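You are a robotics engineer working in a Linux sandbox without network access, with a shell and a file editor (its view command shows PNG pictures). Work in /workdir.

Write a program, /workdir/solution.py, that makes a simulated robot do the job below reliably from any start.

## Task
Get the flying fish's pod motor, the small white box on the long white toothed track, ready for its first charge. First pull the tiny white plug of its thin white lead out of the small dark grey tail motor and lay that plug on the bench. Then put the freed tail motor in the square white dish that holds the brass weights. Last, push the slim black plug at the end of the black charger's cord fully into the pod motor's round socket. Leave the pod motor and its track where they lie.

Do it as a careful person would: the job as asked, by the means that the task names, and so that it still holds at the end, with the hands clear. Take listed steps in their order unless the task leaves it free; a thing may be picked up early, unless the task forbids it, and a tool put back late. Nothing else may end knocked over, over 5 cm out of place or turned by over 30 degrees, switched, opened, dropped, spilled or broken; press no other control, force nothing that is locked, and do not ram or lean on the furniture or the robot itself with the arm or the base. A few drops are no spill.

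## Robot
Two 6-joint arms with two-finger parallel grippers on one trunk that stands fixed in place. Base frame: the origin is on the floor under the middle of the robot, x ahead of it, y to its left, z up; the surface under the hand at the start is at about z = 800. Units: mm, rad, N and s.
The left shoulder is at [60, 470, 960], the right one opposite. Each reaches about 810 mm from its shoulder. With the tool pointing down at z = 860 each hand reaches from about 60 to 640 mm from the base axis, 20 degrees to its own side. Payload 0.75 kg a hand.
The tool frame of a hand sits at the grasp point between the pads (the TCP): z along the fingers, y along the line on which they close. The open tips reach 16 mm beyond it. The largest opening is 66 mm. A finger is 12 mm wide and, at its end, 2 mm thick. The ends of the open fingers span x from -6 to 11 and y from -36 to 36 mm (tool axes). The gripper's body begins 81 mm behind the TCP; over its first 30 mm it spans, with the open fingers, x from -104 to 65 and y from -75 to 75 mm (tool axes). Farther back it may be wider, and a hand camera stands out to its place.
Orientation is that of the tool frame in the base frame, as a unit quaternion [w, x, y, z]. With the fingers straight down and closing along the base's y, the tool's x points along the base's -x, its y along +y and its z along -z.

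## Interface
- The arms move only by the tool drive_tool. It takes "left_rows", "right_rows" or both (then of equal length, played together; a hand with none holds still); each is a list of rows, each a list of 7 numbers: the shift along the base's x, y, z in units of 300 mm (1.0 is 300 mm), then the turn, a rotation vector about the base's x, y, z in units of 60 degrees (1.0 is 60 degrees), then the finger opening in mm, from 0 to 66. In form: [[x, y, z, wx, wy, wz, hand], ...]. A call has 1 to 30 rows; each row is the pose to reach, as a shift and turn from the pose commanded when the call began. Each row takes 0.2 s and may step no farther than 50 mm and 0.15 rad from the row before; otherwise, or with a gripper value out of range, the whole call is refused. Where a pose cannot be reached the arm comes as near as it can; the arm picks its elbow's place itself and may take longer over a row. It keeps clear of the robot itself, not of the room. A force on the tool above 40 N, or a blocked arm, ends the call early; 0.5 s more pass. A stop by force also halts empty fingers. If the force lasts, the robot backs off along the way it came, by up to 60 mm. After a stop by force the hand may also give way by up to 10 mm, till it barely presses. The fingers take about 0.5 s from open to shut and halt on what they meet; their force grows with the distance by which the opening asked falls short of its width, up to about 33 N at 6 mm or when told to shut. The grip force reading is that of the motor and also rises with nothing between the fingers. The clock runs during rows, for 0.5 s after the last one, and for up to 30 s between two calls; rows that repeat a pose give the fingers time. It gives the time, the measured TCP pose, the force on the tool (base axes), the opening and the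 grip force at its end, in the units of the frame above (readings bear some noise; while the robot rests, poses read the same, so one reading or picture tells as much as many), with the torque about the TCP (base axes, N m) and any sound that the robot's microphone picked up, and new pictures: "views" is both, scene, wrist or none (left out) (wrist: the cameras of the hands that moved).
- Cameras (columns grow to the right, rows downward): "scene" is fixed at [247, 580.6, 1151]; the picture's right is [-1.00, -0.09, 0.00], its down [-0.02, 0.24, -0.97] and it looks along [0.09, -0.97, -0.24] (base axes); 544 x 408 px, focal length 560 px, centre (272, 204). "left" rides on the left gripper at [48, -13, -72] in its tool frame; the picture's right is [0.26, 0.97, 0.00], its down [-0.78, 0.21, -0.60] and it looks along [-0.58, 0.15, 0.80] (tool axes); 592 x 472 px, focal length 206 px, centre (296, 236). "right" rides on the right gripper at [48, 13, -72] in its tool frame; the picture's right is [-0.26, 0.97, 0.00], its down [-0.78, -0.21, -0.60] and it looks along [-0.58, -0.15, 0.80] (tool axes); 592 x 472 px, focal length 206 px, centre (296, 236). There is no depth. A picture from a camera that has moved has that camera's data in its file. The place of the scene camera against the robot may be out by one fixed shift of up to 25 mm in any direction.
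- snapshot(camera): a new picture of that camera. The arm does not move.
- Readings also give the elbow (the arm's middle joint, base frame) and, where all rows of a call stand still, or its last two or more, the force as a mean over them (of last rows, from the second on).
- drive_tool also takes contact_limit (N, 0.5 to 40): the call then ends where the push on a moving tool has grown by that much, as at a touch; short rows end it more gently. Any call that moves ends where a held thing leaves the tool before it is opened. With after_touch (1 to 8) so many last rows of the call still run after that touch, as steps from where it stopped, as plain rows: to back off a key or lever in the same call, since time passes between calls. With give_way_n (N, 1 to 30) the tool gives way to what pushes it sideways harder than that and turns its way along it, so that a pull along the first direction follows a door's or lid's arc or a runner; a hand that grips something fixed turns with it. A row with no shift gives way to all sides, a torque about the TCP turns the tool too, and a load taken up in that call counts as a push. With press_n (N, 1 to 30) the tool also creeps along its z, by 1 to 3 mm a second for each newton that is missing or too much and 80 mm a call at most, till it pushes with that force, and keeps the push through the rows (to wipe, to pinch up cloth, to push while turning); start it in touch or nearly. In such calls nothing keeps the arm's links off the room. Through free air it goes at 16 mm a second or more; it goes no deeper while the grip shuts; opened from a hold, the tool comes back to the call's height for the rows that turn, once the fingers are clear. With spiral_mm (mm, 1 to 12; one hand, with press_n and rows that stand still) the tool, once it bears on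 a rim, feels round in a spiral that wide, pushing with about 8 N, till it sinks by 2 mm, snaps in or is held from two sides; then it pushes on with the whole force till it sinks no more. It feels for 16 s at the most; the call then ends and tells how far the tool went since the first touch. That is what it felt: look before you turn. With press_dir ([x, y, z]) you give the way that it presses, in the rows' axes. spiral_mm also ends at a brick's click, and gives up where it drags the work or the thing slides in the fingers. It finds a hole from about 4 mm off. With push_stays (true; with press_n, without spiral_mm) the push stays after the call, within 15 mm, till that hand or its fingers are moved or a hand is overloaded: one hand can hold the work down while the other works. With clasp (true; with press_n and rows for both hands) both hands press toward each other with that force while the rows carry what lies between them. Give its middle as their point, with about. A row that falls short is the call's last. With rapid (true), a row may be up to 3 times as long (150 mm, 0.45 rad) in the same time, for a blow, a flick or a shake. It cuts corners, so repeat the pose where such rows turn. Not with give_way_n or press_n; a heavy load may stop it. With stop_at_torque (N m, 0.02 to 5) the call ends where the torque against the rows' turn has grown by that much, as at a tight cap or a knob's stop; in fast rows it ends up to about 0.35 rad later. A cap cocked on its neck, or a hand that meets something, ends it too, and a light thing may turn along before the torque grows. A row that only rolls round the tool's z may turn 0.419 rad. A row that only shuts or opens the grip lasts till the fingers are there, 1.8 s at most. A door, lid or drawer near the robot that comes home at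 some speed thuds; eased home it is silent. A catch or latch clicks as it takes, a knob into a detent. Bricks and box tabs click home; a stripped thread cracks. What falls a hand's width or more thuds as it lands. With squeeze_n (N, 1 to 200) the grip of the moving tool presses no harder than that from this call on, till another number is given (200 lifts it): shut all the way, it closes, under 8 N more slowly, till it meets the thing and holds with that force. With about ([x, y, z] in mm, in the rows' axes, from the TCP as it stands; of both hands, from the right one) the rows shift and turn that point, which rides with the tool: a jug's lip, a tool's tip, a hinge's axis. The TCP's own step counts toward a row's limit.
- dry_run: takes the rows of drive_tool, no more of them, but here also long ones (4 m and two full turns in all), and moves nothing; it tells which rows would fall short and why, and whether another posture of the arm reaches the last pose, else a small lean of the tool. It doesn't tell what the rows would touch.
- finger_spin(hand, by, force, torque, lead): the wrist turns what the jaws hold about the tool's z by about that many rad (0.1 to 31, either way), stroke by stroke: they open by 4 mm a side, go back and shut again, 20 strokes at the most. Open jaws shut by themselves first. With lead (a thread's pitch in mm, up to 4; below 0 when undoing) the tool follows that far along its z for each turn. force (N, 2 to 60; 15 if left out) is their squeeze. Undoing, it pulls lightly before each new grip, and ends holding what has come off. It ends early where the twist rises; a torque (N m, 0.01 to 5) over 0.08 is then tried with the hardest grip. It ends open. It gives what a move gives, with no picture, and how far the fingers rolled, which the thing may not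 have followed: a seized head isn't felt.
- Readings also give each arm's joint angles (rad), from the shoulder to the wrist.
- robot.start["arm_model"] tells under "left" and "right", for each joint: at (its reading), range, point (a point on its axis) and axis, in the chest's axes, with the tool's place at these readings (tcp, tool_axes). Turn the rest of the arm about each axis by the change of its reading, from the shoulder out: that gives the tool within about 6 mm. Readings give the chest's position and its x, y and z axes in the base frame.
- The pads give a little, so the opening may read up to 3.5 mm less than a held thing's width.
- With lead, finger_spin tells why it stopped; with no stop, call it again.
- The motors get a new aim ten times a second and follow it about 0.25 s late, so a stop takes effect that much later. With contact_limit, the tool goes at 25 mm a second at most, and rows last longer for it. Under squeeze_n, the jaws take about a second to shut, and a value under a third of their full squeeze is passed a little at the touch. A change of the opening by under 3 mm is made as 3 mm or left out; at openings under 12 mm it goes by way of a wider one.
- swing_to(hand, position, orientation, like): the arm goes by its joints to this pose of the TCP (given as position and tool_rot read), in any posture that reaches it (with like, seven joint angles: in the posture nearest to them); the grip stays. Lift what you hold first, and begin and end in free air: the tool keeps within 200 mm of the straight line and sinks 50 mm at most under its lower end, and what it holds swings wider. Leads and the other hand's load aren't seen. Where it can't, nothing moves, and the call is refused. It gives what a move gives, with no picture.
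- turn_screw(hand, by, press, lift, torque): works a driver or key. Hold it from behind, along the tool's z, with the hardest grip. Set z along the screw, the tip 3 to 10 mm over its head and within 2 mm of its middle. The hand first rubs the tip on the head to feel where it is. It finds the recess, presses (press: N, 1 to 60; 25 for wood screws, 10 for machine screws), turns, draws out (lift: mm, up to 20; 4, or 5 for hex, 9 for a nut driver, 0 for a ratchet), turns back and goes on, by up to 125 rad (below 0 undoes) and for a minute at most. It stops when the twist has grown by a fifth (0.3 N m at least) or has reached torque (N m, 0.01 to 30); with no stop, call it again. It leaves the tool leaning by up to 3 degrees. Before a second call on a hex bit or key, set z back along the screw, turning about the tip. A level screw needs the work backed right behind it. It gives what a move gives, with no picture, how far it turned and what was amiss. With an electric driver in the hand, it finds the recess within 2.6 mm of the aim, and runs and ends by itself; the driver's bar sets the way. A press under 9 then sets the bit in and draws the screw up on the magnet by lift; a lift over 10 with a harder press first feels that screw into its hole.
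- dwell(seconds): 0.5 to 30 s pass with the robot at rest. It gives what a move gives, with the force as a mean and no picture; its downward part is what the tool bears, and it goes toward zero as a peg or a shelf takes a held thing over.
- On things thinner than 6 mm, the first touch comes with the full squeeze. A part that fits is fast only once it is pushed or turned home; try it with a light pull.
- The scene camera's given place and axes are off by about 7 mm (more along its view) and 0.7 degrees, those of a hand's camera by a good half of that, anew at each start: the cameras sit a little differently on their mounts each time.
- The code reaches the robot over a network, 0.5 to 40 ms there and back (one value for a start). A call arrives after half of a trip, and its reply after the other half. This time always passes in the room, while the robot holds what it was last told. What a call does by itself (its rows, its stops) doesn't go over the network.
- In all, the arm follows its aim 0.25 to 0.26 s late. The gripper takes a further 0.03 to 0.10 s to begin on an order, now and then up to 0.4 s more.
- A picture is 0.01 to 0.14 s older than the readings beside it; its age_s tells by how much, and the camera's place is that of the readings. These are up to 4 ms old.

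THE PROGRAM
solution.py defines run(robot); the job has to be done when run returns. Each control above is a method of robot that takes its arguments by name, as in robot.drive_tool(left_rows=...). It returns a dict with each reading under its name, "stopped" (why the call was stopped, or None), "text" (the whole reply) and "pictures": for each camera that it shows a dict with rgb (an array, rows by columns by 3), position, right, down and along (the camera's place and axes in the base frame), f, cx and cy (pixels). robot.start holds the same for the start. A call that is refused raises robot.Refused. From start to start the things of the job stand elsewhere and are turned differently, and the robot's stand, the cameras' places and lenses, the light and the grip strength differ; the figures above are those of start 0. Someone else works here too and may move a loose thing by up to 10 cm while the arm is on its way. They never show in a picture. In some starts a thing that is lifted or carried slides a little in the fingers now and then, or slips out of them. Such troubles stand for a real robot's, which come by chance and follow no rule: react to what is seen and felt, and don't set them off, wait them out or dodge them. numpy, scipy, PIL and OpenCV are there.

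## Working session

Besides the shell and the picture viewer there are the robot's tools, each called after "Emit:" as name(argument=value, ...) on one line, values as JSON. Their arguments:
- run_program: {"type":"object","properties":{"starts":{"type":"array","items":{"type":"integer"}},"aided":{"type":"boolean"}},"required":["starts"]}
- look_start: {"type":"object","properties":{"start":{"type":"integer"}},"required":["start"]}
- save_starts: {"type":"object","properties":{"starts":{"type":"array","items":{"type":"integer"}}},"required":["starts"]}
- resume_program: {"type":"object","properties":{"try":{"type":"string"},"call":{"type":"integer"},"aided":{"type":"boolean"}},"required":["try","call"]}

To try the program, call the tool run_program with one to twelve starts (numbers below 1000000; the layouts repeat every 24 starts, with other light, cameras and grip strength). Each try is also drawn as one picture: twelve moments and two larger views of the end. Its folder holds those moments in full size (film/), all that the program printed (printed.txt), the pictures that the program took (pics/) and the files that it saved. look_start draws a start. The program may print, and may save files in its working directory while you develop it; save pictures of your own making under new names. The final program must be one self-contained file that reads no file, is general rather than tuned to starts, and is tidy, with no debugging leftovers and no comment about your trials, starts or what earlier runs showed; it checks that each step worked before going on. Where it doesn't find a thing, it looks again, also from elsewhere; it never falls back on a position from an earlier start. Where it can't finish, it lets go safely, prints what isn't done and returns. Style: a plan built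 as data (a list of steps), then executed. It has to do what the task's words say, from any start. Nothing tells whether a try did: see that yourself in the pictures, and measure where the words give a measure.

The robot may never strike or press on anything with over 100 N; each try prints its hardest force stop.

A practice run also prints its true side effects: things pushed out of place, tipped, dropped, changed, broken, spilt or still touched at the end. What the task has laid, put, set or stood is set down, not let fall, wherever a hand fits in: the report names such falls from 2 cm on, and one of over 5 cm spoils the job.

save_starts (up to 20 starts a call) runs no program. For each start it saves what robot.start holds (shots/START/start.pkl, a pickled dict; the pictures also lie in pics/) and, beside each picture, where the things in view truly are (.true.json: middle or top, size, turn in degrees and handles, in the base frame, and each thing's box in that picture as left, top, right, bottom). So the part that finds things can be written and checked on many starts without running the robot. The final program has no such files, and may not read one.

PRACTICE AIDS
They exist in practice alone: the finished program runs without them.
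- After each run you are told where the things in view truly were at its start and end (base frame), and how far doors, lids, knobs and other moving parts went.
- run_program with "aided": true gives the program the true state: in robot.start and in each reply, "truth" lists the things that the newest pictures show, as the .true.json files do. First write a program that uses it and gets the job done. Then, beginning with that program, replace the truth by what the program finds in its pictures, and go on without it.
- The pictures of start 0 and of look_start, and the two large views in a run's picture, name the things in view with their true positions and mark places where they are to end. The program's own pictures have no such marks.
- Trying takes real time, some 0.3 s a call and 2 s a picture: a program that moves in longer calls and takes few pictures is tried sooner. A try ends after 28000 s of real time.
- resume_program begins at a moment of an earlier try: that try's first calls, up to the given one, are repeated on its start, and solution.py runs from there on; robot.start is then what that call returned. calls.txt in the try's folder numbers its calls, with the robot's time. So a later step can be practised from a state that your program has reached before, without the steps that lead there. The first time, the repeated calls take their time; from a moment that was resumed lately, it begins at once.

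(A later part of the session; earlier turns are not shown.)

View /workdir/v/a.png

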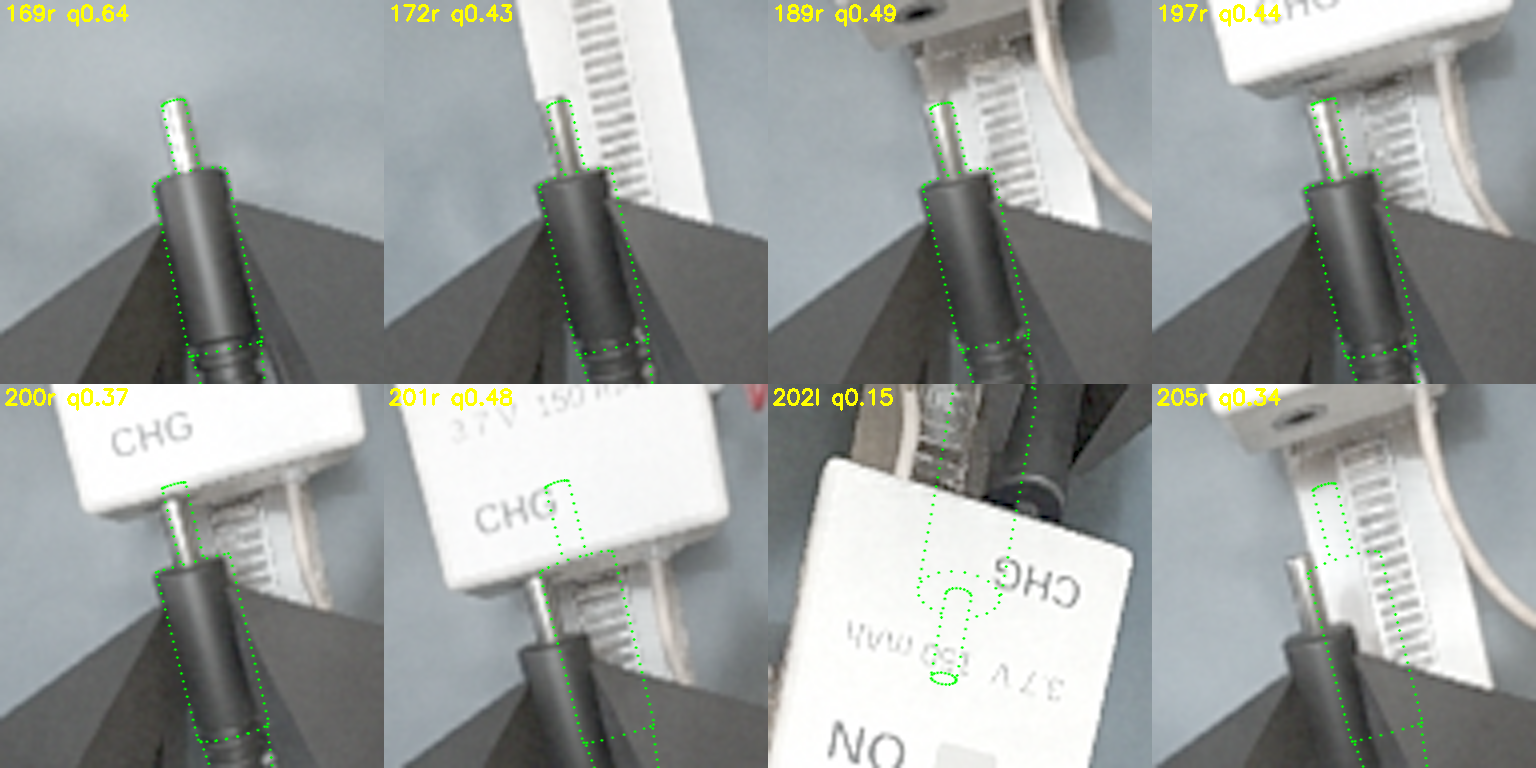

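```bash
cd /workdir; wc -l src/*.py; cat src/a_geometry.py src/b_shapes.py src/c_vision.py
```

```text
  102 src/a_geometry.py
  148 src/b_shapes.py
  194 src/c_vision.py
  171 src/d_arm.py
  168 src/e_world.py
  132 src/f_plan.py
  246 src/g_worker.py
  307 src/h_steps.py
 1468 total
"""Unplug the tail motor, put it in the dish and plug the charger into the pod motor.

The hand cameras match small solid models to the edges in their pictures. A Kalman filter turns
these matches into the poses of the things and into the errors of the arms' joint readings.
Lengths are in mm and angles in rad; a pose is a 4 x 4 matrix, a twist is (turn, shift).
"""
import collections
import contextlib
import itertools

import cv2
import numpy as np
from numpy.lib.stride_tricks import sliding_window_view
from numpy.linalg import inv, norm
from scipy.ndimage import map_coordinates
from scipy.spatial import ConvexHull
from scipy.spatial.transform import Rotation

BENCH = 800.0
DEG = np.pi / 180
UP = np.array([0.0, 0.0, 1.0])


class Trouble(Exception):
    """A step did not work out."""


class Stopped(Trouble):
    """The robot has ended a move early."""


class Lost(Trouble):
    """A thing is not where it was expected."""

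    def __init__(self, thing):
        super().__init__(f"the {thing.name} is not where it was expected")
        self.thing = thing


# ---------------------------------------------------------------- geometry

def pose(turn=(0, 0, 0), at=(0, 0, 0)):
    """Poses from rotation vectors and places; leading axes broadcast."""
    turn, at = np.broadcast_arrays(np.asarray(turn, float), np.asarray(at, float))
    result = np.zeros(turn.shape[:-1] + (4, 4))
    rotations = Rotation.from_rotvec(turn.reshape(-1, 3).copy()).as_matrix()
    result[..., :3, :3] = rotations.reshape(turn.shape + (3,))
    result[..., :3, 3] = at
    result[..., 3, 3] = 1
    return result


def shift(x=0.0, y=0.0, z=0.0):
    return pose(at=(x, y, z))


def upright(x, y, z, yaw):
    x, y, z, yaw = np.broadcast_arrays(x, y, z, yaw)
    return pose(yaw[..., None] * UP, np.stack([x, y, z], -1))


def place(poses):
    return poses[..., :3, 3]


def yaw_of(poses):
    return np.arctan2(poses[..., 1, 0], poses[..., 0, 0])


def level(at, z):
    return upright(*place(at)[:2], z, yaw_of(at))


def turn_of(poses):
    rotations = Rotation.from_matrix(poses[..., :3, :3].reshape(-1, 3, 3))
    return rotations.as_rotvec().reshape(poses.shape[:-2] + (3,))


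def twist_of(poses):
    return np.concatenate([turn_of(poses), place(poses)], -1)


def nudged(poses, twist):
    return poses @ pose(twist[..., :3], twist[..., 3:])


def apply(poses, points):
    return np.asarray(points) @ np.swapaxes(poses[..., :3, :3], -1, -2) + place(poses)[..., None, :]


def wrap(angle):
    return (angle + np.pi) % (2 * np.pi) - np.pi


def spread(turns, shifts):
    """Covariance of a twist from deviations in degrees and mm."""
    return np.diag(np.r_[np.ones(3) * turns * DEG, np.ones(3) * shifts] ** 2)


def grid(*axes):
    return [values.ravel() for values in np.meshgrid(*axes, indexing="ij")]


# ---------------------------------------------------------------- shapes

DARK, PLAIN, BRIGHT, UNSEEN = -1, 0, 1, None


def box(xs, ys, zs, rounding=0.0):
    signs = np.array(list(itertools.product((-1, 1), repeat=3)))
    corners = np.array(list(itertools.product(xs, ys, zs)), float)
    if not rounding:
        return corners
    fan = (signs[1:] + 1) / norm(signs[1:] + 1, axis=1)[:, None]
    return (corners[:, None] + rounding * signs[:, None] * (fan - 1)).reshape(-1, 3)


def rod(axis, centre, ends, radii, sides=20):
    angles = np.arange(sides) * 2 * np.pi / sides
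    circle = np.c_[np.cos(angles), np.sin(angles)]
    return np.vstack([np.insert(centre + radius * circle, axis, end, axis=1)
                      for end, radius in zip(ends, np.ones(2) * radii)])


def rounded_sheet(half, radius, height):
    arc = np.linspace(0, np.pi / 2, 5)
    corner = np.c_[half - radius * (1 - np.cos(arc)), half - radius * (1 - np.sin(arc)), [height] * 5]
    return np.vstack([corner * (x, y, z) for x in (1, -1) for y in (1, -1) for z in (1, 0.999)])


def about(half):
    return -half, half


class Shape:
    """Convex parts, each with its tone against its surroundings, sampled along their edges.

    A slim thing has few edges across its length; they count crosswise times as much as the others.
    """

    def __init__(self, parts, step=1.5, creases=True, keep=None, crosswise=1.0):
        self.parts = [points for points, _ in parts]
        self.faces, rows = [], []
        for index, (points, tone) in enumerate(parts):
            hull = ConvexHull(points)
            normals = hull.equations[:, :3]
            self.faces.append(np.unique(hull.equations.round(4), axis=0))
            for face, corner in itertools.product(range(len(normals)), range(3)):
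                other = hull.neighbors[face, corner]
                if tone is UNSEEN or other < face or normals[face] @ normals[other] > 0.9995:
                    continue
                start, end = points[np.delete(hull.simplices[face], corner)]
                count = max(1, round(norm(end - start) / step))
                for share in (np.arange(count) + 0.5) / count:
                    rows.append([*start + share * (end - start), *(end - start) / count,
                                 *normals[face], *normals[other], index, tone])
        rows = np.array([row for row in rows if keep is None or keep(*row[:3])])
        self.point, self.along, self.side_a, self.side_b = np.split(rows[:, :12], 4, axis=1)
        self.part, self.tone = rows[:, 12:].astype(int).T
        self.crease = creases & (np.sum(self.side_a * self.side_b, 1) < 0.6)
        self.middle = self.point.mean(0)
        lengthwise = np.abs(self.along[:, 1]) > 0.8 * norm(self.along, axis=1)
        self.importance = np.where(lengthwise, 1, crosswise) / np.sqrt(crosswise)

    def reversed(self, at):
        """The pose turned end for end about the middle of the first part."""
        middle = self.parts[0].mean(0)
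        return at @ shift(*middle) @ pose(np.pi * UP) @ shift(*-middle)

    def edges_seen(self, eye):
        """Indices of the edge samples that show from this point, and which of them are outlines."""
        sight = self.point - eye
        reach = norm(sight, axis=1)
        facing_a, facing_b = (-np.sum(sight * side, 1) / reach for side in (self.side_a, self.side_b))
        outline = facing_a * facing_b < 0
        seen = np.flatnonzero(outline | self.crease & (np.minimum(facing_a, facing_b) > 0.1))
        for index, faces in enumerate(self.faces):
            rate = sight[seen] @ faces[:, :3].T + 1e-9
            cut = -(faces[:, :3] @ eye + faces[:, 3] + 0.05) / rate
            enters = np.where(rate < 0, cut, -np.inf).max(1)
            leaves = np.where(rate > 0, cut, np.inf).min(1)
            seen = seen[(enters >= np.minimum(leaves, 1)) | (self.part[seen] == index)]
        return seen, outline[seen]


# Each thing's frame lies on the surface under it, with y along its length.
CAN_HEIGHT, GEARBOX_WIDTH, MOTOR_FOOT = 16.5, 21.6, (16.0, 38.0)
MOTOR_PARTS = [
    (box(about(GEARBOX_WIDTH / 2), about(13.85), (4.4, 26), 3.2), PLAIN),
    (box(about(10.6), about(16.9), (2, 4.4)), PLAIN),
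    (box(about(16), (-38, -12.8), (0, 2)), PLAIN),
    (box(about(16), (12.8, 38), (0, 2)), PLAIN),
    (rod(1, (0, CAN_HEIGHT), (-28.5, -13.85), 4.3), PLAIN),
    (rod(1, (0, CAN_HEIGHT), (-33.9, -28.5), 6.35), PLAIN),
    (box(about(3.4), about(5.6), (26, 42.2)), PLAIN),
    (box(about(2.8), about(40.1), (42.2, 44.6)), PLAIN),
    (rod(2, (0, 36.7), (44.6, 58.4), 1.7, 8), PLAIN),
    (rod(2, (0, -36.7), (44.6, 58.4), 1.7, 8), PLAIN)]
LEAD_PLUG_PARTS = [
    (box(about(3.1), (-42.3, -33.9), (14.7, 18.3)), BRIGHT),
    (box(about(3.6), (-43.5, -42.2), (14.3, 18.7)), BRIGHT)]

SOCKET = np.array([-6.7, -24.8, 28.7])
POD_PARTS = [
    (box((-15.2, 14.6), (SOCKET[1], 20.7), (19.5, 38.4)), BRIGHT),
    (box((-15.2, 14.6), (-18, 20.7), (6, 19.5)), UNSEEN),
    (box(about(12), about(27), (2, 13)), UNSEEN),
    (rod(1, SOCKET[::2], SOCKET[1] + np.array([-0.1, 0]), 3.2), DARK),
    (box((-5.5, -0.9), (6.6, 9.9), (38.4, 44.2)), DARK),
    (box(about(11.1), about(170), (0, 0.3)), BRIGHT)]

PLUG_RADIUS, PLUG_SHOULDER, PLUG_TIP = 4.5, 11.7, 20.7
PLUG_PARTS = [
    (rod(1, (0, PLUG_RADIUS), (-9.1, PLUG_SHOULDER), PLUG_RADIUS), DARK),
    (rod(1, (0, PLUG_RADIUS), (PLUG_SHOULDER, PLUG_TIP), 1.4), BRIGHT),
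    (rod(1, (0, PLUG_RADIUS), (-18.8, -9.1), (3.3, 4.25)), DARK)]

DISH_FLOOR, DISH_RIM, DISH_INSIDE = 4.0, 22.0, 45.5
DISH_PARTS = [(rounded_sheet(50, 10.8, DISH_RIM), BRIGHT), (rounded_sheet(47, 8, DISH_RIM), DARK)]
WEIGHT_RADIUS, WEIGHT_HEIGHT = 5.5, 14.0


def on_pod_outline(x, y, z):
    """Leaves out the cut ends of the track and the seam between the two halves of the box."""
    return abs(y) < 169 and not (abs(z - 19.5) < 0.1 and y > -20)


SHAPES = {
    "plugged motor": Shape(MOTOR_PARTS + LEAD_PLUG_PARTS, crosswise=6),
    "motor": Shape(MOTOR_PARTS, crosswise=6),
    "pod": Shape(POD_PARTS, keep=on_pod_outline),
    "plug": Shape(PLUG_PARTS, step=1.0),
    "seated plug": Shape(PLUG_PARTS[::2], step=1.0),
    "dish": Shape(DISH_PARTS, step=2.5, creases=False)}

# The hand in its tool frame; a finger's y counts outward from its pad.
TIP = np.array([3.8, 0.0, 15.0])
FINGER_END = np.vstack([box((-1.15, 8.8), (0, 1.6), [15]), box((-16.75, 18.05), (4.15, 20.8), [-30])])
KNUCKLE = np.vstack([box((-17, 23), (4, 24), (-27, -30)), box(about(30), (4, 34), (-56, -81))])
HAND_BODY = [box(about(22), about(75), (-81, -112)), box((43, 67), about(30), (-65, -89)),
             box((-108, -22), about(24), (-108, -150)), box(about(36), about(36), (-112, -200))]


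def pair(points, opening):
    return [(points + (0, opening / 2, 0)) * (1, side, 1) for side in (1, -1)]


def hand_parts(opening):
    return pair(FINGER_END, opening) + pair(KNUCKLE, opening) + HAND_BODY


# ---------------------------------------------------------------- pictures

def sample(image, pixels):
    return map_coordinates(image, [pixels[..., 1], pixels[..., 0]], order=1)


class View:
    """One picture of a hand camera. Poses given to it are in the camera's frame."""

    DIRECTIONS = 16
    BORDER = 64

    def __init__(self, picture):
        self.rgb = picture["rgb"].astype(np.float32)
        self.focal = picture["f"]
        self.centre = np.array([picture["cx"], picture["cy"]]) - 0.5
        self.grey = self.rgb.mean(2)
        self.fine = self.slopes(0.8)
        self.coarse = self.direction_maps()
        self.cover([])

    def slopes(self, blur):
        """Gradients of brightness and of tint, relative to the brightness around."""
        around = 2 * (cv2.GaussianBlur(self.grey, (0, 0), 6) + 15)
        tint = self.rgb @ np.float32([1.5, -0.9, -0.6])
        layers = cv2.GaussianBlur(self.grey, (0, 0), blur), cv2.GaussianBlur(tint, (0, 0), blur + 0.4)
        return [cv2.Sobel(layer, -1, dx, 1 - dx, ksize=1) / around for layer in layers for dx in (1, 0)]

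    @staticmethod
    def strength(slopes, normal, tone):
        """How clearly an edge with this outward normal and tone shows in these gradients."""
        parts = []
        for dx, dy in (slopes[:2], slopes[2:]):
            across = dx * normal[..., 0] + dy * normal[..., 1]
            parts.append(across * across * across / (dx * dx + dy * dy + 1e-9))
        return np.where(tone == PLAIN, np.sqrt(parts[0] ** 2 + parts[1] ** 2), np.maximum(-tone * parts[0], 0))

    def direction_maps(self):
        """Widened edge strength for each direction: first for toned edges, then for plain ones."""
        slopes, maps = self.slopes(1.0), []
        for tone, full in ((BRIGHT, 0.12), (PLAIN, 0.05)):
            layers = []
            for angle in np.arange(self.DIRECTIONS) * 2 * np.pi / self.DIRECTIONS:
                found = self.strength(slopes, np.float32([np.cos(angle), np.sin(angle)]), tone)
                found = cv2.dilate(np.minimum(found / full, 1), np.ones((2, 2)), anchor=(0, 0))
                layers.append(cv2.filter2D(found, -1, np.full((2, 2), 0.25), anchor=(1, 1)))
            maps += list(layers - 0.7 * cv2.blur(np.mean(layers, 0), (5, 5)))
        maps = 100 * np.array(maps)
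        maps[self.DIRECTIONS:, self.white_areas()] = 0
        return maps.astype(np.int8)

    def white_areas(self):
        """Broad bright patches and their borders, whose many edges would pass for any plain shape."""
        bright = cv2.medianBlur(self.grey.astype(np.uint8), 7) > 1.7 * np.median(self.grey[:160])
        return cv2.dilate(bright.astype(np.uint8), np.ones((7, 7))) > 0

    def project(self, points):
        return points[..., :2] / np.maximum(points[..., 2:], 3) * self.focal + self.centre

    def ray(self, pixels):
        return np.insert((pixels - self.centre) / self.focal, 2, 1, axis=-1)

    def cover(self, parts):
        """Marks what these convex parts hide."""
        free = np.zeros(self.grey.shape, np.uint8)
        free[1:-1, 1:-1] = 1
        for points in parts:
            if points[:, 2].max() > 3:
                cv2.fillConvexPoly(free, cv2.convexHull(self.project(points).round().astype(np.int32)), 0)
        self.free = cv2.erode(free, np.ones((5, 5))).astype(np.float32)
        self.padded = None

    def edges(self, shape, at):
        """The shape's edge samples: points, pixels, outward normals, tones and weights."""
        seen, outline = shape.edges_seen(place(inv(at)))
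        points = apply(at, shape.point[seen])
        pixels = self.project(points)
        run = self.project(apply(at, shape.point[seen] + shape.along[seen])) - pixels
        length = norm(run, axis=1) + 1e-9
        outward = self.project(points + (shape.side_a + shape.side_b)[seen] @ at[:3, :3].T / 10) - pixels
        normals = run[:, ::-1] * (1, -1) / length[:, None]
        normals *= np.sign(np.sum(normals * outward, 1))[:, None]
        weights = np.minimum(length, 3) * shape.importance[seen] * (points[:, 2] > 20)
        return shape.point[seen], pixels, normals, shape.tone[seen] * outline, weights

    def pixel_rates(self, at, points):
        """How the pixels of these points of a thing move with a twist of the thing."""
        there = apply(at, points)
        rates = np.concatenate([np.tile(np.eye(2), (len(there), 1, 1)),
                                -(there[:, :2] / there[:, 2:])[..., None]], 2)
        rates = rates * (self.focal / there[:, 2, None, None]) @ at[:3, :3]
        return np.concatenate([np.cross(points[:, None], rates), rates], 2)

    def slide(self, shape, at, window):
        """Scores of the shape's central edges for all shifts of up to window pixels."""
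        points, pixels, normals, tones, weights = self.edges(shape, at)
        spots = pixels.round().astype(int) + self.BORDER - window
        limit = np.array(self.grey.shape[::-1]) + 2 * (self.BORDER - window)
        weights = weights * (norm(points, axis=1) < 70)
        usable = weights * np.all((spots >= 0) & (spots < limit), 1)
        if usable.sum() < 20:
            return np.zeros((2 * window + 1,) * 2)
        if self.padded is None:
            self.padded = np.pad(self.coarse * (self.free > 0), [(0, 0)] + [(self.BORDER,) * 2] * 2)
        picks = np.searchsorted(np.cumsum(usable), np.linspace(0.002, 0.998, 150) * usable.sum())
        angles = np.arctan2(normals[:, 1], normals[:, 0]) + np.pi * (tones == DARK)
        layers = np.round(angles * self.DIRECTIONS / (2 * np.pi)).astype(int) % self.DIRECTIONS
        layers += self.DIRECTIONS * (tones == PLAIN)
        windows = sliding_window_view(self.padded, (2 * window + 1,) * 2, axis=(1, 2))
        total = windows[layers[picks], spots[picks, 1], spots[picks, 0]].sum(0, dtype=np.int16)
        return total * (usable.sum() / weights.sum() / (100 * len(picks)))

    def nearest_edges(self, pixels, normals, tones, radius):
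        """For each sample, the distance along its normal to the best edge, and that edge's strength."""
        steps = np.arange(-radius - 0.5, radius + 0.6, 0.5)
        line = pixels[:, None] + steps[:, None] * normals[:, None]
        found = self.strength([sample(s, line) for s in self.fine], normals[:, None], tones[:, None])
        before, middle, after = found[:, :-2], found[:, 1:-1], found[:, 2:]
        merit = np.minimum(middle, 0.06 + 0.15 * middle) * np.exp(-(steps[1:-1] / radius) ** 2)
        merit *= (middle >= before) & (middle > after)
        best = np.arange(len(pixels)), merit.argmax(1)
        bend = np.minimum(before[best] - 2 * middle[best] + after[best], -1e-9)
        distance = steps[best[1] + 1] + np.clip((before[best] - after[best]) / bend / 4, -0.5, 0.5)
        return distance, middle[best] * (merit[best] > 0)

    def refine(self, shape, at, guess, doubt):
        """Draws the shape onto the edges; gives a Match, or None if too little of it shows."""
        for radius in (5, 4, 3, 2.5, 2, 1.5, 1.5):
            edges = self.edges(shape, at)
            shows = (sample(self.free, edges[1]) > 0.99) & (edges[4] > 0)
            points, pixels, normals, tones, weights = (values[shows] for values in edges)
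            if weights.sum() < 25:
                return None
            distance, strength = self.nearest_edges(pixels, normals, tones, radius)
            clear = np.minimum(strength / np.where(tones == PLAIN, 0.04, 0.08), 1)
            rates = np.einsum("pi,pij->pj", normals, self.pixel_rates(at, points))
            pull, step = inv(doubt) @ twist_of(inv(at) @ guess), np.zeros(6)
            for _ in range(3):
                trust = 0.3 * weights * clear / (1 + (3 * (distance - rates @ step) / radius) ** 2)
                information = rates.T * trust @ rates
                step = np.linalg.solve(information + inv(doubt), rates.T * trust @ distance + pull)
            at = nudged(at, step)
        hit = weights * clear * np.exp(-(distance - rates @ step) ** 2)
        central = norm(edges[0], axis=1) < 70
        off = twist_of(inv(guess) @ at)
        return Match(at, information, hit[central[shows]].sum(), weights[central[shows]].sum(),
                     edges[4][central].sum(), off @ inv(doubt) @ off)

    def share_shown(self, shape, at):
        points, pixels, _, _, weights = self.edges(shape, at)
        weights = weights * (norm(points, axis=1) < 70)
        return weights @ sample(self.free, pixels) / max(weights.sum(), 1)

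    def candidates(self, shape, trials, doubt):
        """The trial poses, each slid to where it fits best within this covariance; best first."""
        ranked = []
        for at in trials:
            rates = self.pixel_rates(at, shape.middle[None])[0]
            scatter = rates @ doubt @ rates.T + 4 * np.eye(2)
            window = int(min(3.5 * np.sqrt(scatter.diagonal().max()), 40))
            scores = self.slide(shape, at, window)
            best = np.array(np.unravel_index(scores.argmax(), scores.shape))[::-1] - window
            ranked.append((scores.max(), nudged(at, doubt @ rates.T @ inv(scatter) @ best)))
        return [at for score, at in sorted(ranked, key=lambda entry: -entry[0]) if score > 0]

    def match(self, shape, guess, doubt, thorough=True):
        """The best Match around a guess of this covariance, or None.

        A thorough search starts again along the directions that the edges leave open.
        """
        random = np.random.default_rng(0)
        draws = random.multivariate_normal(np.zeros(6), 1.5 * doubt, 40)
        starts = [guess] + self.candidates(shape, [guess, *nudged(guess, draws)], doubt)[:3]
        best = best_of(self.refine(shape, at, guess, doubt) for at in starts)
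        for _ in range(2 if best and thorough else 0):
            draws = random.multivariate_normal(np.zeros(6), inv(inv(2 * doubt) + best.information / 30), 5)
            best = best_of([best, *(self.refine(shape, at, guess, doubt) for at in nudged(best.at, draws))])
        return best


class Match:
    """A shape's pose in a camera's frame, with the share of its visible edges that were found."""

    def __init__(self, at, information, found, visible, whole, surprise):
        self.at, self.information, self.surprise = at, information, surprise
        self.quality = found / max(visible, 1)
        self.shown = visible / max(whole, 1)
        self.merit = (self.quality - 0.25) * np.sqrt(self.shown) - 0.003 * surprise


def best_of(matches):
    return max(filter(None, matches), key=lambda match: match.merit, default=None)
```

```bash
cd /workdir; cat src/d_arm.py src/e_world.py src/f_plan.py
```

```text
# ---------------------------------------------------------------- arms

JOINTS = [0, 1, 3, 4, 5, 6]
WRIST_REACH = 595.0
DEAD_BAND = np.array([3, 18, 8, 3, 5, 3]) * 1e-3


def aim(tip, heading, lean):
    """Tool poses with the fingertips at tip, the camera facing heading and the fingers slanting that way."""
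    slant = pose(-np.asarray(lean)[..., None] * np.array([0, 1, 0])) @ pose((np.pi, 0, 0))
    return upright(*np.moveaxis(np.asarray(tip, float), -1, 0), heading) @ slant @ shift(*-TIP)


def tip_of(tools):
    return apply(tools, [TIP])[..., 0, :]


def camera_pose(picture):
    axes = np.transpose([picture[name] for name in ("right", "down", "along")])
    return pose(Rotation.from_matrix(axes).as_rotvec(), picture["position"])


class Arm:
    """Kinematics and readings of one arm, and the estimated errors of its joints and camera."""

    def __init__(self, side, start):
        self.side = side
        model = start["arm_model"][side]
        chest = pose(Rotation.from_matrix(np.transpose(start["chest axes"])).as_rotvec(),
                     start["chest position"])
        self.rest = np.array(model["at"])[JOINTS]
        self.limits = np.array(model["range"])[JOINTS]
        self.points = apply(chest, model["point"])[JOINTS]
        self.axes = np.array(model["axis"])[JOINTS] @ chest[:3, :3].T
        self.axes /= norm(self.axes, axis=1)[:, None]
        self.rest_tool = chest @ pose(Rotation.from_matrix(np.transpose(model["tool_axes"])).as_rotvec(),
                                      model["tcp"])
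        self.shoulder = self.points[1]
        self.wrist_length = (place(self.rest_tool) - self.points[4]) @ self.rest_tool[:3, 2]
        self.read(start)
        self.offsets = np.zeros(6)
        self.command, self.lead, self.way = self.joints, np.zeros(6), np.zeros(6)
        self.band = np.array([-DEAD_BAND, DEAD_BAND])
        self.asked_opening = min(self.opening, 66.0)
        self.mount = inv(self.reading) @ camera_pose(start["pictures"][side])
        self.calibrated = False

    def read(self, reply):
        w, x, y, z = reply[self.side + "_tool_rot"]
        self.reading = pose(Rotation.from_quat([x, y, z, w]).as_rotvec(), reply[self.side + "_position"])
        self.joints = self.inverse(self.reading, np.array(reply[self.side + "_joint angles"])[JOINTS])
        self.opening = reply[self.side + "_grip_width"]
        self.force = np.array(reply[self.side + "_wrist_force"])

    @property
    def tool(self):
        return self.forward(self.joints + self.offsets)[0]

    @property
    def camera(self):
        return self.tool @ self.mount

    def forward(self, joints):
        """The tool's pose, and the joints' axes and points on them."""
        chain, axes, points = np.eye(4), [], []
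        for index, (axis, point) in enumerate(zip(self.axes, self.points)):
            turn = pose((joints - self.rest)[..., index, None] * axis)
            turn[..., :3, 3] = point - turn[..., :3, :3] @ point
            chain = chain @ turn
            axes.append(chain[..., :3, :3] @ axis)
            points.append(chain[..., :3, :3] @ point + place(chain))
        return chain @ self.rest_tool, np.stack(axes, -2), np.stack(points, -2)

    def rates(self, at):
        """The twist, in its own frame, of a pose that rides on the tool, per turn of each joint."""
        _, axes, points = self.forward(self.joints + self.offsets)
        return np.hstack([axes @ at[:3, :3], np.cross(axes, place(at) - points) @ at[:3, :3]]).T

    def inverse(self, tools, joints):
        """The joint angles near the given ones that bring the tool nearest to these poses."""
        for _ in range(25):
            there, axes, points = self.forward(joints)
            miss = np.concatenate([200 * turn_of(tools @ inv(there)), place(tools) - place(there)], -1)
            rates = np.concatenate([200 * axes, np.cross(axes, place(there)[..., None, :] - points)], -1)
            normal = rates @ np.swapaxes(rates, -1, -2) + 50 * np.eye(6)
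            step = np.linalg.solve(normal, rates @ miss[..., None])[..., 0]
            joints = joints + step / np.maximum(1, np.abs(step).max(-1, keepdims=True) / 0.4)
            if np.abs(step).max() < 1e-5:
                break
        return joints

    def wrist(self, tools):
        """The wrist's centre as seen from the shoulder."""
        return place(tools) - self.wrist_length * tools[..., :3, 2] - self.shoulder

    def bearing(self, tools):
        wrist = self.wrist(tools)
        return np.arctan2(wrist[..., 1], wrist[..., 0])

    def roll(self, tools):
        """The hand's yaw against the arm's plane; the last joint keeps it from passing a half turn."""
        return wrap(np.arctan2(-tools[..., 0, 1], tools[..., 1, 1]) - self.bearing(tools))

    def posture(self, tools):
        """Joint angles for these poses, with the elbow up and the wrist bent down."""
        seed = np.zeros(tools.shape[:-2] + (6,)) + (0, 0.5, 1.4, 0, 1.0, 0)
        for joint, angle in ((0, self.bearing), (5, self.roll)):
            seed[..., joint] = self.rest[joint] + np.sign(self.axes[joint, 2]) * (
                angle(tools) - angle(self.rest_tool))
        return self.inverse(tools, seed)

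    def path(self, goal, step):
        """Tool poses on a straight way to the goal, turning the way that the last joint allows."""
        start = self.tool
        spin = self.roll(goal) - self.roll(start) + wrap(self.bearing(goal) - self.bearing(start))
        rest = turn_of(pose(-spin * UP) @ goal @ inv(start))
        way = tip_of(goal) - tip_of(start)
        count = int(np.ceil(max(norm(way) / step, (abs(spin) + norm(rest)) / 0.09, 1)))
        share = np.arange(1, count + 1)[:, None] / count
        turned = pose(share * spin * UP) @ pose(share * rest) @ pose(turn_of(start))
        tools = pose(at=tip_of(start) + share * way) @ turned @ shift(*-TIP)
        wrist = self.wrist(tools)
        reach = norm(wrist, axis=1)
        limit = np.clip(max(reach[0], reach[-1]) + 1, WRIST_REACH - 25, WRIST_REACH)
        tools[:, :2, 3] -= wrist[:, :2] * np.maximum(1 - limit / reach, 0)[:, None]
        return tools

    def miss(self, goal):
        """How far the fingertips are from those of a pose; height counts less."""
        return norm((tip_of(goal) - tip_of(self.tool)) * (1, 1, 0.6))

    def one_row(self, command, target):
        """The joint command that comes as near to the target as one row can."""
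        start, end = self.forward(np.array([command, target]))[0]
        size = max(norm(place(end) - place(start)) / 45, norm(turn_of(end @ inv(start))) / 0.11, 1)
        return command + (target - command) / size

    def relax(self):
        """Drops, from the next rows on, what the command asks beyond the joints' dead bands."""
        self.lead = np.clip(self.lead, *self.band)

    def rows(self, tools):
        """Rows through these poses, and the last joint command.

        Each joint's command leads it by its dead band, the way it turns, or by as much as it did before.
        """
        low, high = self.band.mean(0) + 0.8 * (self.band - self.band.mean(0))
        joints, lead, commands = self.joints, self.lead, [self.command]
        self.way, play = np.zeros(6), np.zeros(6)
        for tool in tools:
            step = self.inverse(tool, joints + self.offsets) - self.offsets - joints
            joints, play = joints + step, np.clip(play + step / 0.0012, -1, 1)
            self.way = np.where(np.abs(play) == 1, play, self.way)
            lead = np.select([play == 1, play == -1], [np.maximum(lead, high), np.minimum(lead, low)], lead)
            commands.append(self.one_row(commands[-1], joints + lead))
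        before, *aims = self.forward(np.array(commands))[0]
        return [[*(place(at) - place(before)) / 300, *turn_of(at @ inv(before)) / (60 * DEG),
                 self.asked_opening] for at in aims], commands[-1]

    def review(self, moved):
        """Learns the edges of the dead bands from how far the joints trail their command in free air."""
        far = np.abs(moved) > 0.05
        for edge, way in enumerate((-1, 1)):
            slid = (self.way == way) & (way * moved > 0.004)
            error = slid * (self.lead - self.band[edge])
            self.band += far * error
            self.band[edge] += ~far * error / 2
            width = np.clip(self.band[1] - self.band[0], 1.4 * DEAD_BAND, 3 * DEAD_BAND)
            self.band[1 - edge] = self.band[edge] - way * width
        self.band += far * (self.lead - np.clip(self.lead, *self.band))

# ---------------------------------------------------------------- what is known

JOINT_PLAY = np.diag((np.array([0.3, 0.3, 0.4, 0.7, 0.7, 0.7]) * DEG) ** 2)
MODEL_ERROR = spread(0.3, 0.3)


def on_surface(turn, slide):
    """Covariance of a thing that stands on a surface."""
    return spread((0.3, 0.3, turn), (slide, slide, 0.3))


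class Thing:
    """A thing's shape and its pose: in the base frame, or in the tool frame of the arm that holds it."""

    def __init__(self, name, shape, width, quality_to_track, quality_to_find):
        self.name, self.shape, self.width = name, SHAPES[shape], width
        self.quality_to_track, self.quality_to_find = quality_to_track, quality_to_find
        self.local = self.holder = self.taken_from = None
        self.best_find = quality_to_find

    def accepts(self, match):
        return (bool(match) and match.quality > self.quality_to_track
                and match.shown > 0.2 and match.surprise < 45)

    def forget(self):
        self.local = self.holder = None
        self.best_find = self.quality_to_find

    @property
    def at(self):
        return self.holder.tool @ self.local if self.holder else self.local

    def parts(self):
        return [apply(self.at, points) for points in self.shape.parts]


class World:
    """Kalman filter over the arms' joint offsets and the things' poses."""

    def __init__(self, arms, things):
        self.arms, self.things = arms, things
        self.slot = {owner: slice(6 * index, 6 * index + 6) for index, owner in enumerate(arms + things)}
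        self.covariance = np.eye(6 * len(self.slot)) * (2.2 * DEG) ** 2

    def loosen(self, owner, covariance):
        self.covariance[self.slot[owner], self.slot[owner]] += covariance

    def unsettle(self):
        """Allows for all having shifted a little, as after a bump."""
        for arm in self.arms:
            self.loosen(arm, JOINT_PLAY)
        for thing in self.things:
            self.loosen(thing, on_surface(5, 5))

    def assume(self, thing, at, covariance, holder=None):
        """Starts afresh with a thing at this pose in the base frame."""
        thing.holder, thing.local = holder, inv(holder.tool) @ at if holder else at
        self.covariance[self.slot[thing]] = self.covariance[:, self.slot[thing]] = 0
        self.loosen(thing, covariance)

    def expect(self, arm, thing):
        """A thing's pose in an arm's camera, its dependence on the state, and its covariance."""
        rates = np.zeros((6, len(self.covariance)))
        rates[:, self.slot[thing]] = np.eye(6)
        rates[:, self.slot[arm]] = -arm.rates(thing.at)
        if thing.holder:
            rates[:, self.slot[thing.holder]] += thing.holder.rates(thing.at)
        return inv(arm.camera) @ thing.at, rates, rates @ self.covariance @ rates.T + MODEL_ERROR

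    def learn(self, arm, thing, match):
        guess, rates, doubt = self.expect(arm, thing)
        gain = self.covariance @ rates.T @ inv(doubt)
        change = gain @ twist_of(inv(guess) @ match.at)
        self.covariance -= gain @ (doubt - inv(inv(doubt) + match.information)) @ gain.T
        self.covariance = (self.covariance + self.covariance.T) / 2
        for other in self.arms:
            other.offsets = other.offsets + change[self.slot[other]]
        for other in self.known():
            other.local = nudged(other.local, change[self.slot[other]])

    def known(self):
        return [thing for thing in self.things if thing.local is not None]

    def prepare(self, view, arm, thing=None):
        """Marks what the hands and the other held things hide from this arm's camera."""
        parts = [apply(other.tool, points) for other in self.arms for points in hand_parts(other.opening)
                 if other is not arm or points[:, 0].max() < 40]
        parts += [points for other in self.known() if other.holder and other is not thing
                  for points in other.parts()]
        view.cover([apply(inv(arm.camera), points) for points in parts])

    def track(self, view, arm, thing, thorough):
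        """Matches a thing near where it is expected."""
        self.prepare(view, arm, thing)
        guess, _, doubt = self.expect(arm, thing)
        return view.match(thing.shape, guess, doubt, thorough)

    def in_sight(self, view, arm, thing):
        """Whether enough of a thing should show, from near and steep enough, for a safe match."""
        self.prepare(view, arm, thing)
        sight = place(arm.camera) - place(thing.at)
        return (norm(sight) < min(420, 2 * sight[2])
                and view.share_shown(thing.shape, inv(arm.camera) @ thing.at) > 0.6)

    def search(self, view, arm, thing, region, turns):
        """The best match of a thing standing anywhere in a region (x range, y range) at these yaws."""
        self.prepare(view, arm, thing)
        eye = inv(arm.camera)
        tile = np.clip(0.3 * (place(arm.camera)[2] - BENCH), 30, 90)
        x, y, yaw = grid(*(np.arange(low + tile / 2, high + tile / 2, tile) for low, high in region), turns)
        trials = upright(x, y, BENCH, yaw)
        there = place(eye @ trials)
        inside = np.all(np.abs(view.project(there) - view.centre) < view.centre + 20, 1)
        trials = eye @ trials[inside & (norm(there, axis=1) < 450)]
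        best = best_of(view.refine(thing.shape, at, *self.standing(arm, thing, at))
                       for at in view.candidates(thing.shape, trials, on_surface(0, tile / 5))[:12])
        return best and best_of(view.match(thing.shape, *self.standing(arm, thing, at))
                                for at in (best.at, thing.shape.reversed(best.at)))

    def standing(self, arm, thing, at):
        """Guess and covariance for a thing seen at a rough pose, given only that it stands on the bench."""
        found = arm.camera @ at
        eye, middle = place(arm.camera), apply(found, [thing.shape.middle])[0]
        middle = eye + (middle - eye) * (BENCH + thing.shape.middle[2] - eye[2]) / (middle - eye)[2]
        found = upright(*middle, yaw_of(found)) @ shift(*-thing.shape.middle)
        rates = arm.rates(found)
        doubt = rates @ self.covariance[self.slot[arm], self.slot[arm]] @ rates.T + on_surface(5, 5)
        return inv(arm.camera) @ found, doubt

    def adopt(self, arm, thing, match):
        """Takes over a match of a thing whose place was not known."""
        self.assume(thing, level(arm.camera @ match.at, BENCH), on_surface(30, 50))
        self.learn(arm, thing, match)


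def match_fingers(view, arm):
    """Matches the outline of the open fingers, which shows where the camera really sits."""
    fingers = Shape([(points, DARK) for points in pair(FINGER_END, arm.opening)], step=0.7, creases=False,
                    keep=lambda x, y, z: z > (-15 if x > 0 else -29))
    view.cover([])
    sight = (TIP - place(arm.mount)) / norm(TIP - place(arm.mount))
    return best_of(view.match(fingers, inv(arm.mount) @ pose(at=distance * sight), spread(0.3, 3.0), False)
                   for distance in range(-15, 16, 5))


def find_weights(view, dish_at):
    """Where weights stand in the dish's frame: brass up their near side, and none round their foot."""
    warmth = (view.rgb[..., 0] - view.rgb[..., 2]) / (3 * view.grey + 30)
    x, y = grid(*[np.arange(-40, 40.1, 1)] * 2)
    eye = place(inv(dish_at))
    frames = dish_at @ upright(x, y, DISH_FLOOR, np.arctan2(eye[1] - y, eye[0] - x))

    def warmth_at(radius, angles, heights):
        angle, z = grid(np.array(angles) * DEG, heights)
        points = np.c_[radius * np.cos(angle), radius * np.sin(angle), z]
        return sample(warmth, view.project(apply(frames, points)))

    side = warmth_at(WEIGHT_RADIUS - 0.7, (-70, -35, 0, 35, 70), (4, 8, 12))
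    around = warmth_at(WEIGHT_RADIUS + 1.5, (-90, -45, 0, 45, 90), [0])
    plain = np.median(side)
    side, around = (np.clip((values - plain - 0.02) / 0.1, 0, 1).mean(1) for values in (side, around))
    score, centres, weights = side - around, np.c_[x, y], []
    while score.max() > 0.5:
        distance = norm(centres - centres[score.argmax()], axis=1)
        weights.append(centres[(distance < 4) & (score > 0.85 * score.max())].mean(0))
        score[distance < 2 * WEIGHT_RADIUS] = 0
    return weights

# ---------------------------------------------------------------- choosing grips and places

def edge_points(parts, step):
    return Shape([(points, PLAIN) for points in parts], step).point


def hand_points(opening):
    return np.vstack([edge_points(hand_parts(opening), 30), edge_points(pair(FINGER_END, opening), 8)])


def block(at, xs, ys, top):
    """An obstacle: an upright prism over a rectangle in the frame at."""
    return inv(at @ shift(np.mean(xs), np.mean(ys))), np.array([np.ptp(xs) / 2, np.ptp(ys) / 2, top])


def clearance(poses, points, obstacles):
    """For each pose, the least distance of these points of it from the obstacles."""
    least = np.full(poses.shape[:-2], 100.0)
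    for frame, size in obstacles:
        there = apply(frame @ poses, points)
        there[..., :2] = np.abs(there[..., :2])
        least = np.minimum(least, norm(np.maximum(there - size, 0), axis=-1).min(-1))
    return least


def ease(arm, tools, opening, obstacles, room=12.0):
    """How well an arm takes these poses: 1 is with comfort, 0 is at one of its limits."""
    result = np.minimum((WRIST_REACH - norm(arm.wrist(tools), axis=-1)) / 30, 1)
    near = result > 0
    if near.any():
        tools = tools[near]
        joints = arm.posture(tools) - arm.offsets
        to_limit = np.minimum(joints - arm.limits[:, 0], arm.limits[:, 1] - joints).min(-1)
        body_height = apply(tools, np.vstack(HAND_BODY))[..., 2].min(-1) - BENCH
        free = clearance(tools, hand_points(opening), obstacles)
        result[near] = np.min([result[near], (to_limit - 0.05) / 0.2, (joints[:, 4] - 0.15) / 0.25,
                               (body_height - 30) / 15, free / room - 0.1], 0)
    return result


def motor_grip(side, lean):
    """The tool in the motor's frame, across the gearbox; side 1 is from the end with the lead."""
    return aim((0, 0, 16.5), side * np.pi / 2, lean)


MOTOR_OPENING = 40
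HOLDING_GRIP = motor_grip(-1, 32 * DEG)
LEAD_PLUG_GRIP = aim((0, -40.3, 12), np.pi / 2, 32 * DEG)
LEAD_PLUG_WIDTH, PULL_LENGTH = 6.5, 35.0
WEIGHT_OPENING, WEIGHT_SHIFT = 24, 35.0
POD_GRIP = aim((-0.3, 12.5, 25), -np.pi / 2, 33 * DEG)
PLUG_GRIP = aim((0, 1.0, 4.9), np.pi / 2, 32 * DEG)


def best_carry(arms, start, goals, worth, obstacles, room=12.0):
    """The best way to carry the motor to one of the goals: (score, arm, grip, goal)."""
    options = []
    for arm, side, lean in itertools.product(arms, (1, -1), (24, 30, 36)):
        grip = motor_grip(side, lean * DEG)
        first = ease(arm, (start @ grip)[None], MOTOR_OPENING, obstacles)[0]
        if first > 0:
            score = np.minimum(first, ease(arm, goals @ grip, GEARBOX_WIDTH + 6, obstacles, room))
            turn = np.abs(arm.roll(goals @ grip) - arm.roll(start @ grip))
            score = np.where(turn < 2.2, np.minimum(score, worth), -1)
            index = np.argmax(score - 0.03 * turn)
            options.append((score[index] - 0.03 * turn[index] - 0.002 * lean, arm, grip, goals[index]))
    return max(options, key=lambda option: option[0], default=(-1, None, None, None))


def spots_around(start):
    x, y, yaw = grid(np.arange(-135, 136, 15), np.arange(-135, 136, 15), np.arange(-60, 61, 15) * DEG)
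    return upright(x + place(start)[0], y + place(start)[1], BENCH, yaw + yaw_of(start))


def freedom(spots, obstacles):
    """How free, up to 1, places on the bench are for the motor and for its plug when that is pulled."""
    outline = edge_points([box(about(16), (-85, 42), (0, 1))], 12)
    return np.minimum(clearance(spots, outline, obstacles) / 20 - 0.1, 1)


def gap_to_motor(spots, weights):
    """The distance between the motor's foot and weights."""
    beyond = np.abs(apply(inv(spots), np.insert(weights, 2, 0, axis=-1))[..., :2]) - MOTOR_FOOT
    return norm(np.maximum(beyond, 0), axis=-1) - WEIGHT_RADIUS


def room_in_dish(spots, weights):
    """The motor's least distance from the walls and the weights; all is in the dish's frame."""
    corners = apply(spots, box(about(MOTOR_FOOT[0]), about(MOTOR_FOOT[1]), [0]))[..., :2]
    to_walls = 8 - norm(np.maximum(np.abs(corners) - (DISH_INSIDE - 8), 0), axis=-1)
    return np.hstack([to_walls, gap_to_motor(spots, np.reshape(weights, (-1, 2)))]).min(1)


def wall_spots(across, along):
    """Poses for the motor along each wall of the dish, both ways round."""
    wall, way = (angles[:, None] for angles in grid(np.arange(4) * np.pi / 2, [0, np.pi]))
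    return upright(0, 0, 0, wall) @ upright(across, along, DISH_FLOOR, way)


def berths(weights):
    """The roomiest pose for the motor along each wall, with the room it leaves."""
    across, along = grid(np.arange(15, 28, 0.5), np.arange(-3, 3.1, 1))
    spots = wall_spots(across, along)
    rooms = np.array([room_in_dish(row, weights) for row in spots])
    best = np.arange(len(spots)), np.argmax(rooms - 0.02 * np.abs(along), axis=1)
    return spots[best], rooms[best]


def new_place_for(weight, others, berth):
    """A place near by in the dish, with a free way to it, where a weight is clear of berth and walls."""
    places = np.transpose(grid(*[np.arange(-30, 30.1, 2)] * 2))
    ways = weight + np.linspace(0.3, 1, 6)[:, None, None] * (places - weight)
    room = np.min([gap_to_motor(berth, places) - 2, DISH_INSIDE - np.abs(places).max(1) - 13,
                   *(norm(ways - other, axis=-1).min(0) - 18 for other in others)], 0)
    way = norm(places - weight, axis=1)
    return places[np.argmax(np.where(way <= WEIGHT_SHIFT, np.minimum(room, 7) - 0.1 * way, -np.inf))]


def best_grip(arms, grips, frames, opening, obstacles, room=12.0):
    """The arm and the grip, of those listed in the order of preference, that suit all these frames."""
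    scores = np.array([np.min([ease(arm, at @ grips, opening, obstacles, room) for at in frames], 0)
                       for arm in arms])
    turns = np.array([np.abs(arm.roll(frames[0] @ grips) - arm.roll(arm.tool)) for arm in arms])
    scores *= 1 - 0.2 * np.linspace(0, 1, len(grips)) - 0.04 * turns
    arm, grip = np.unravel_index(scores.argmax(), scores.shape)
    return scores.max(), arms[arm], grips[grip]


def all_round(tip, leans):
    lean, heading = grid(np.array(leans) * DEG, np.arange(0, 360, 15) * DEG)
    return aim(tip, heading, lean)
```

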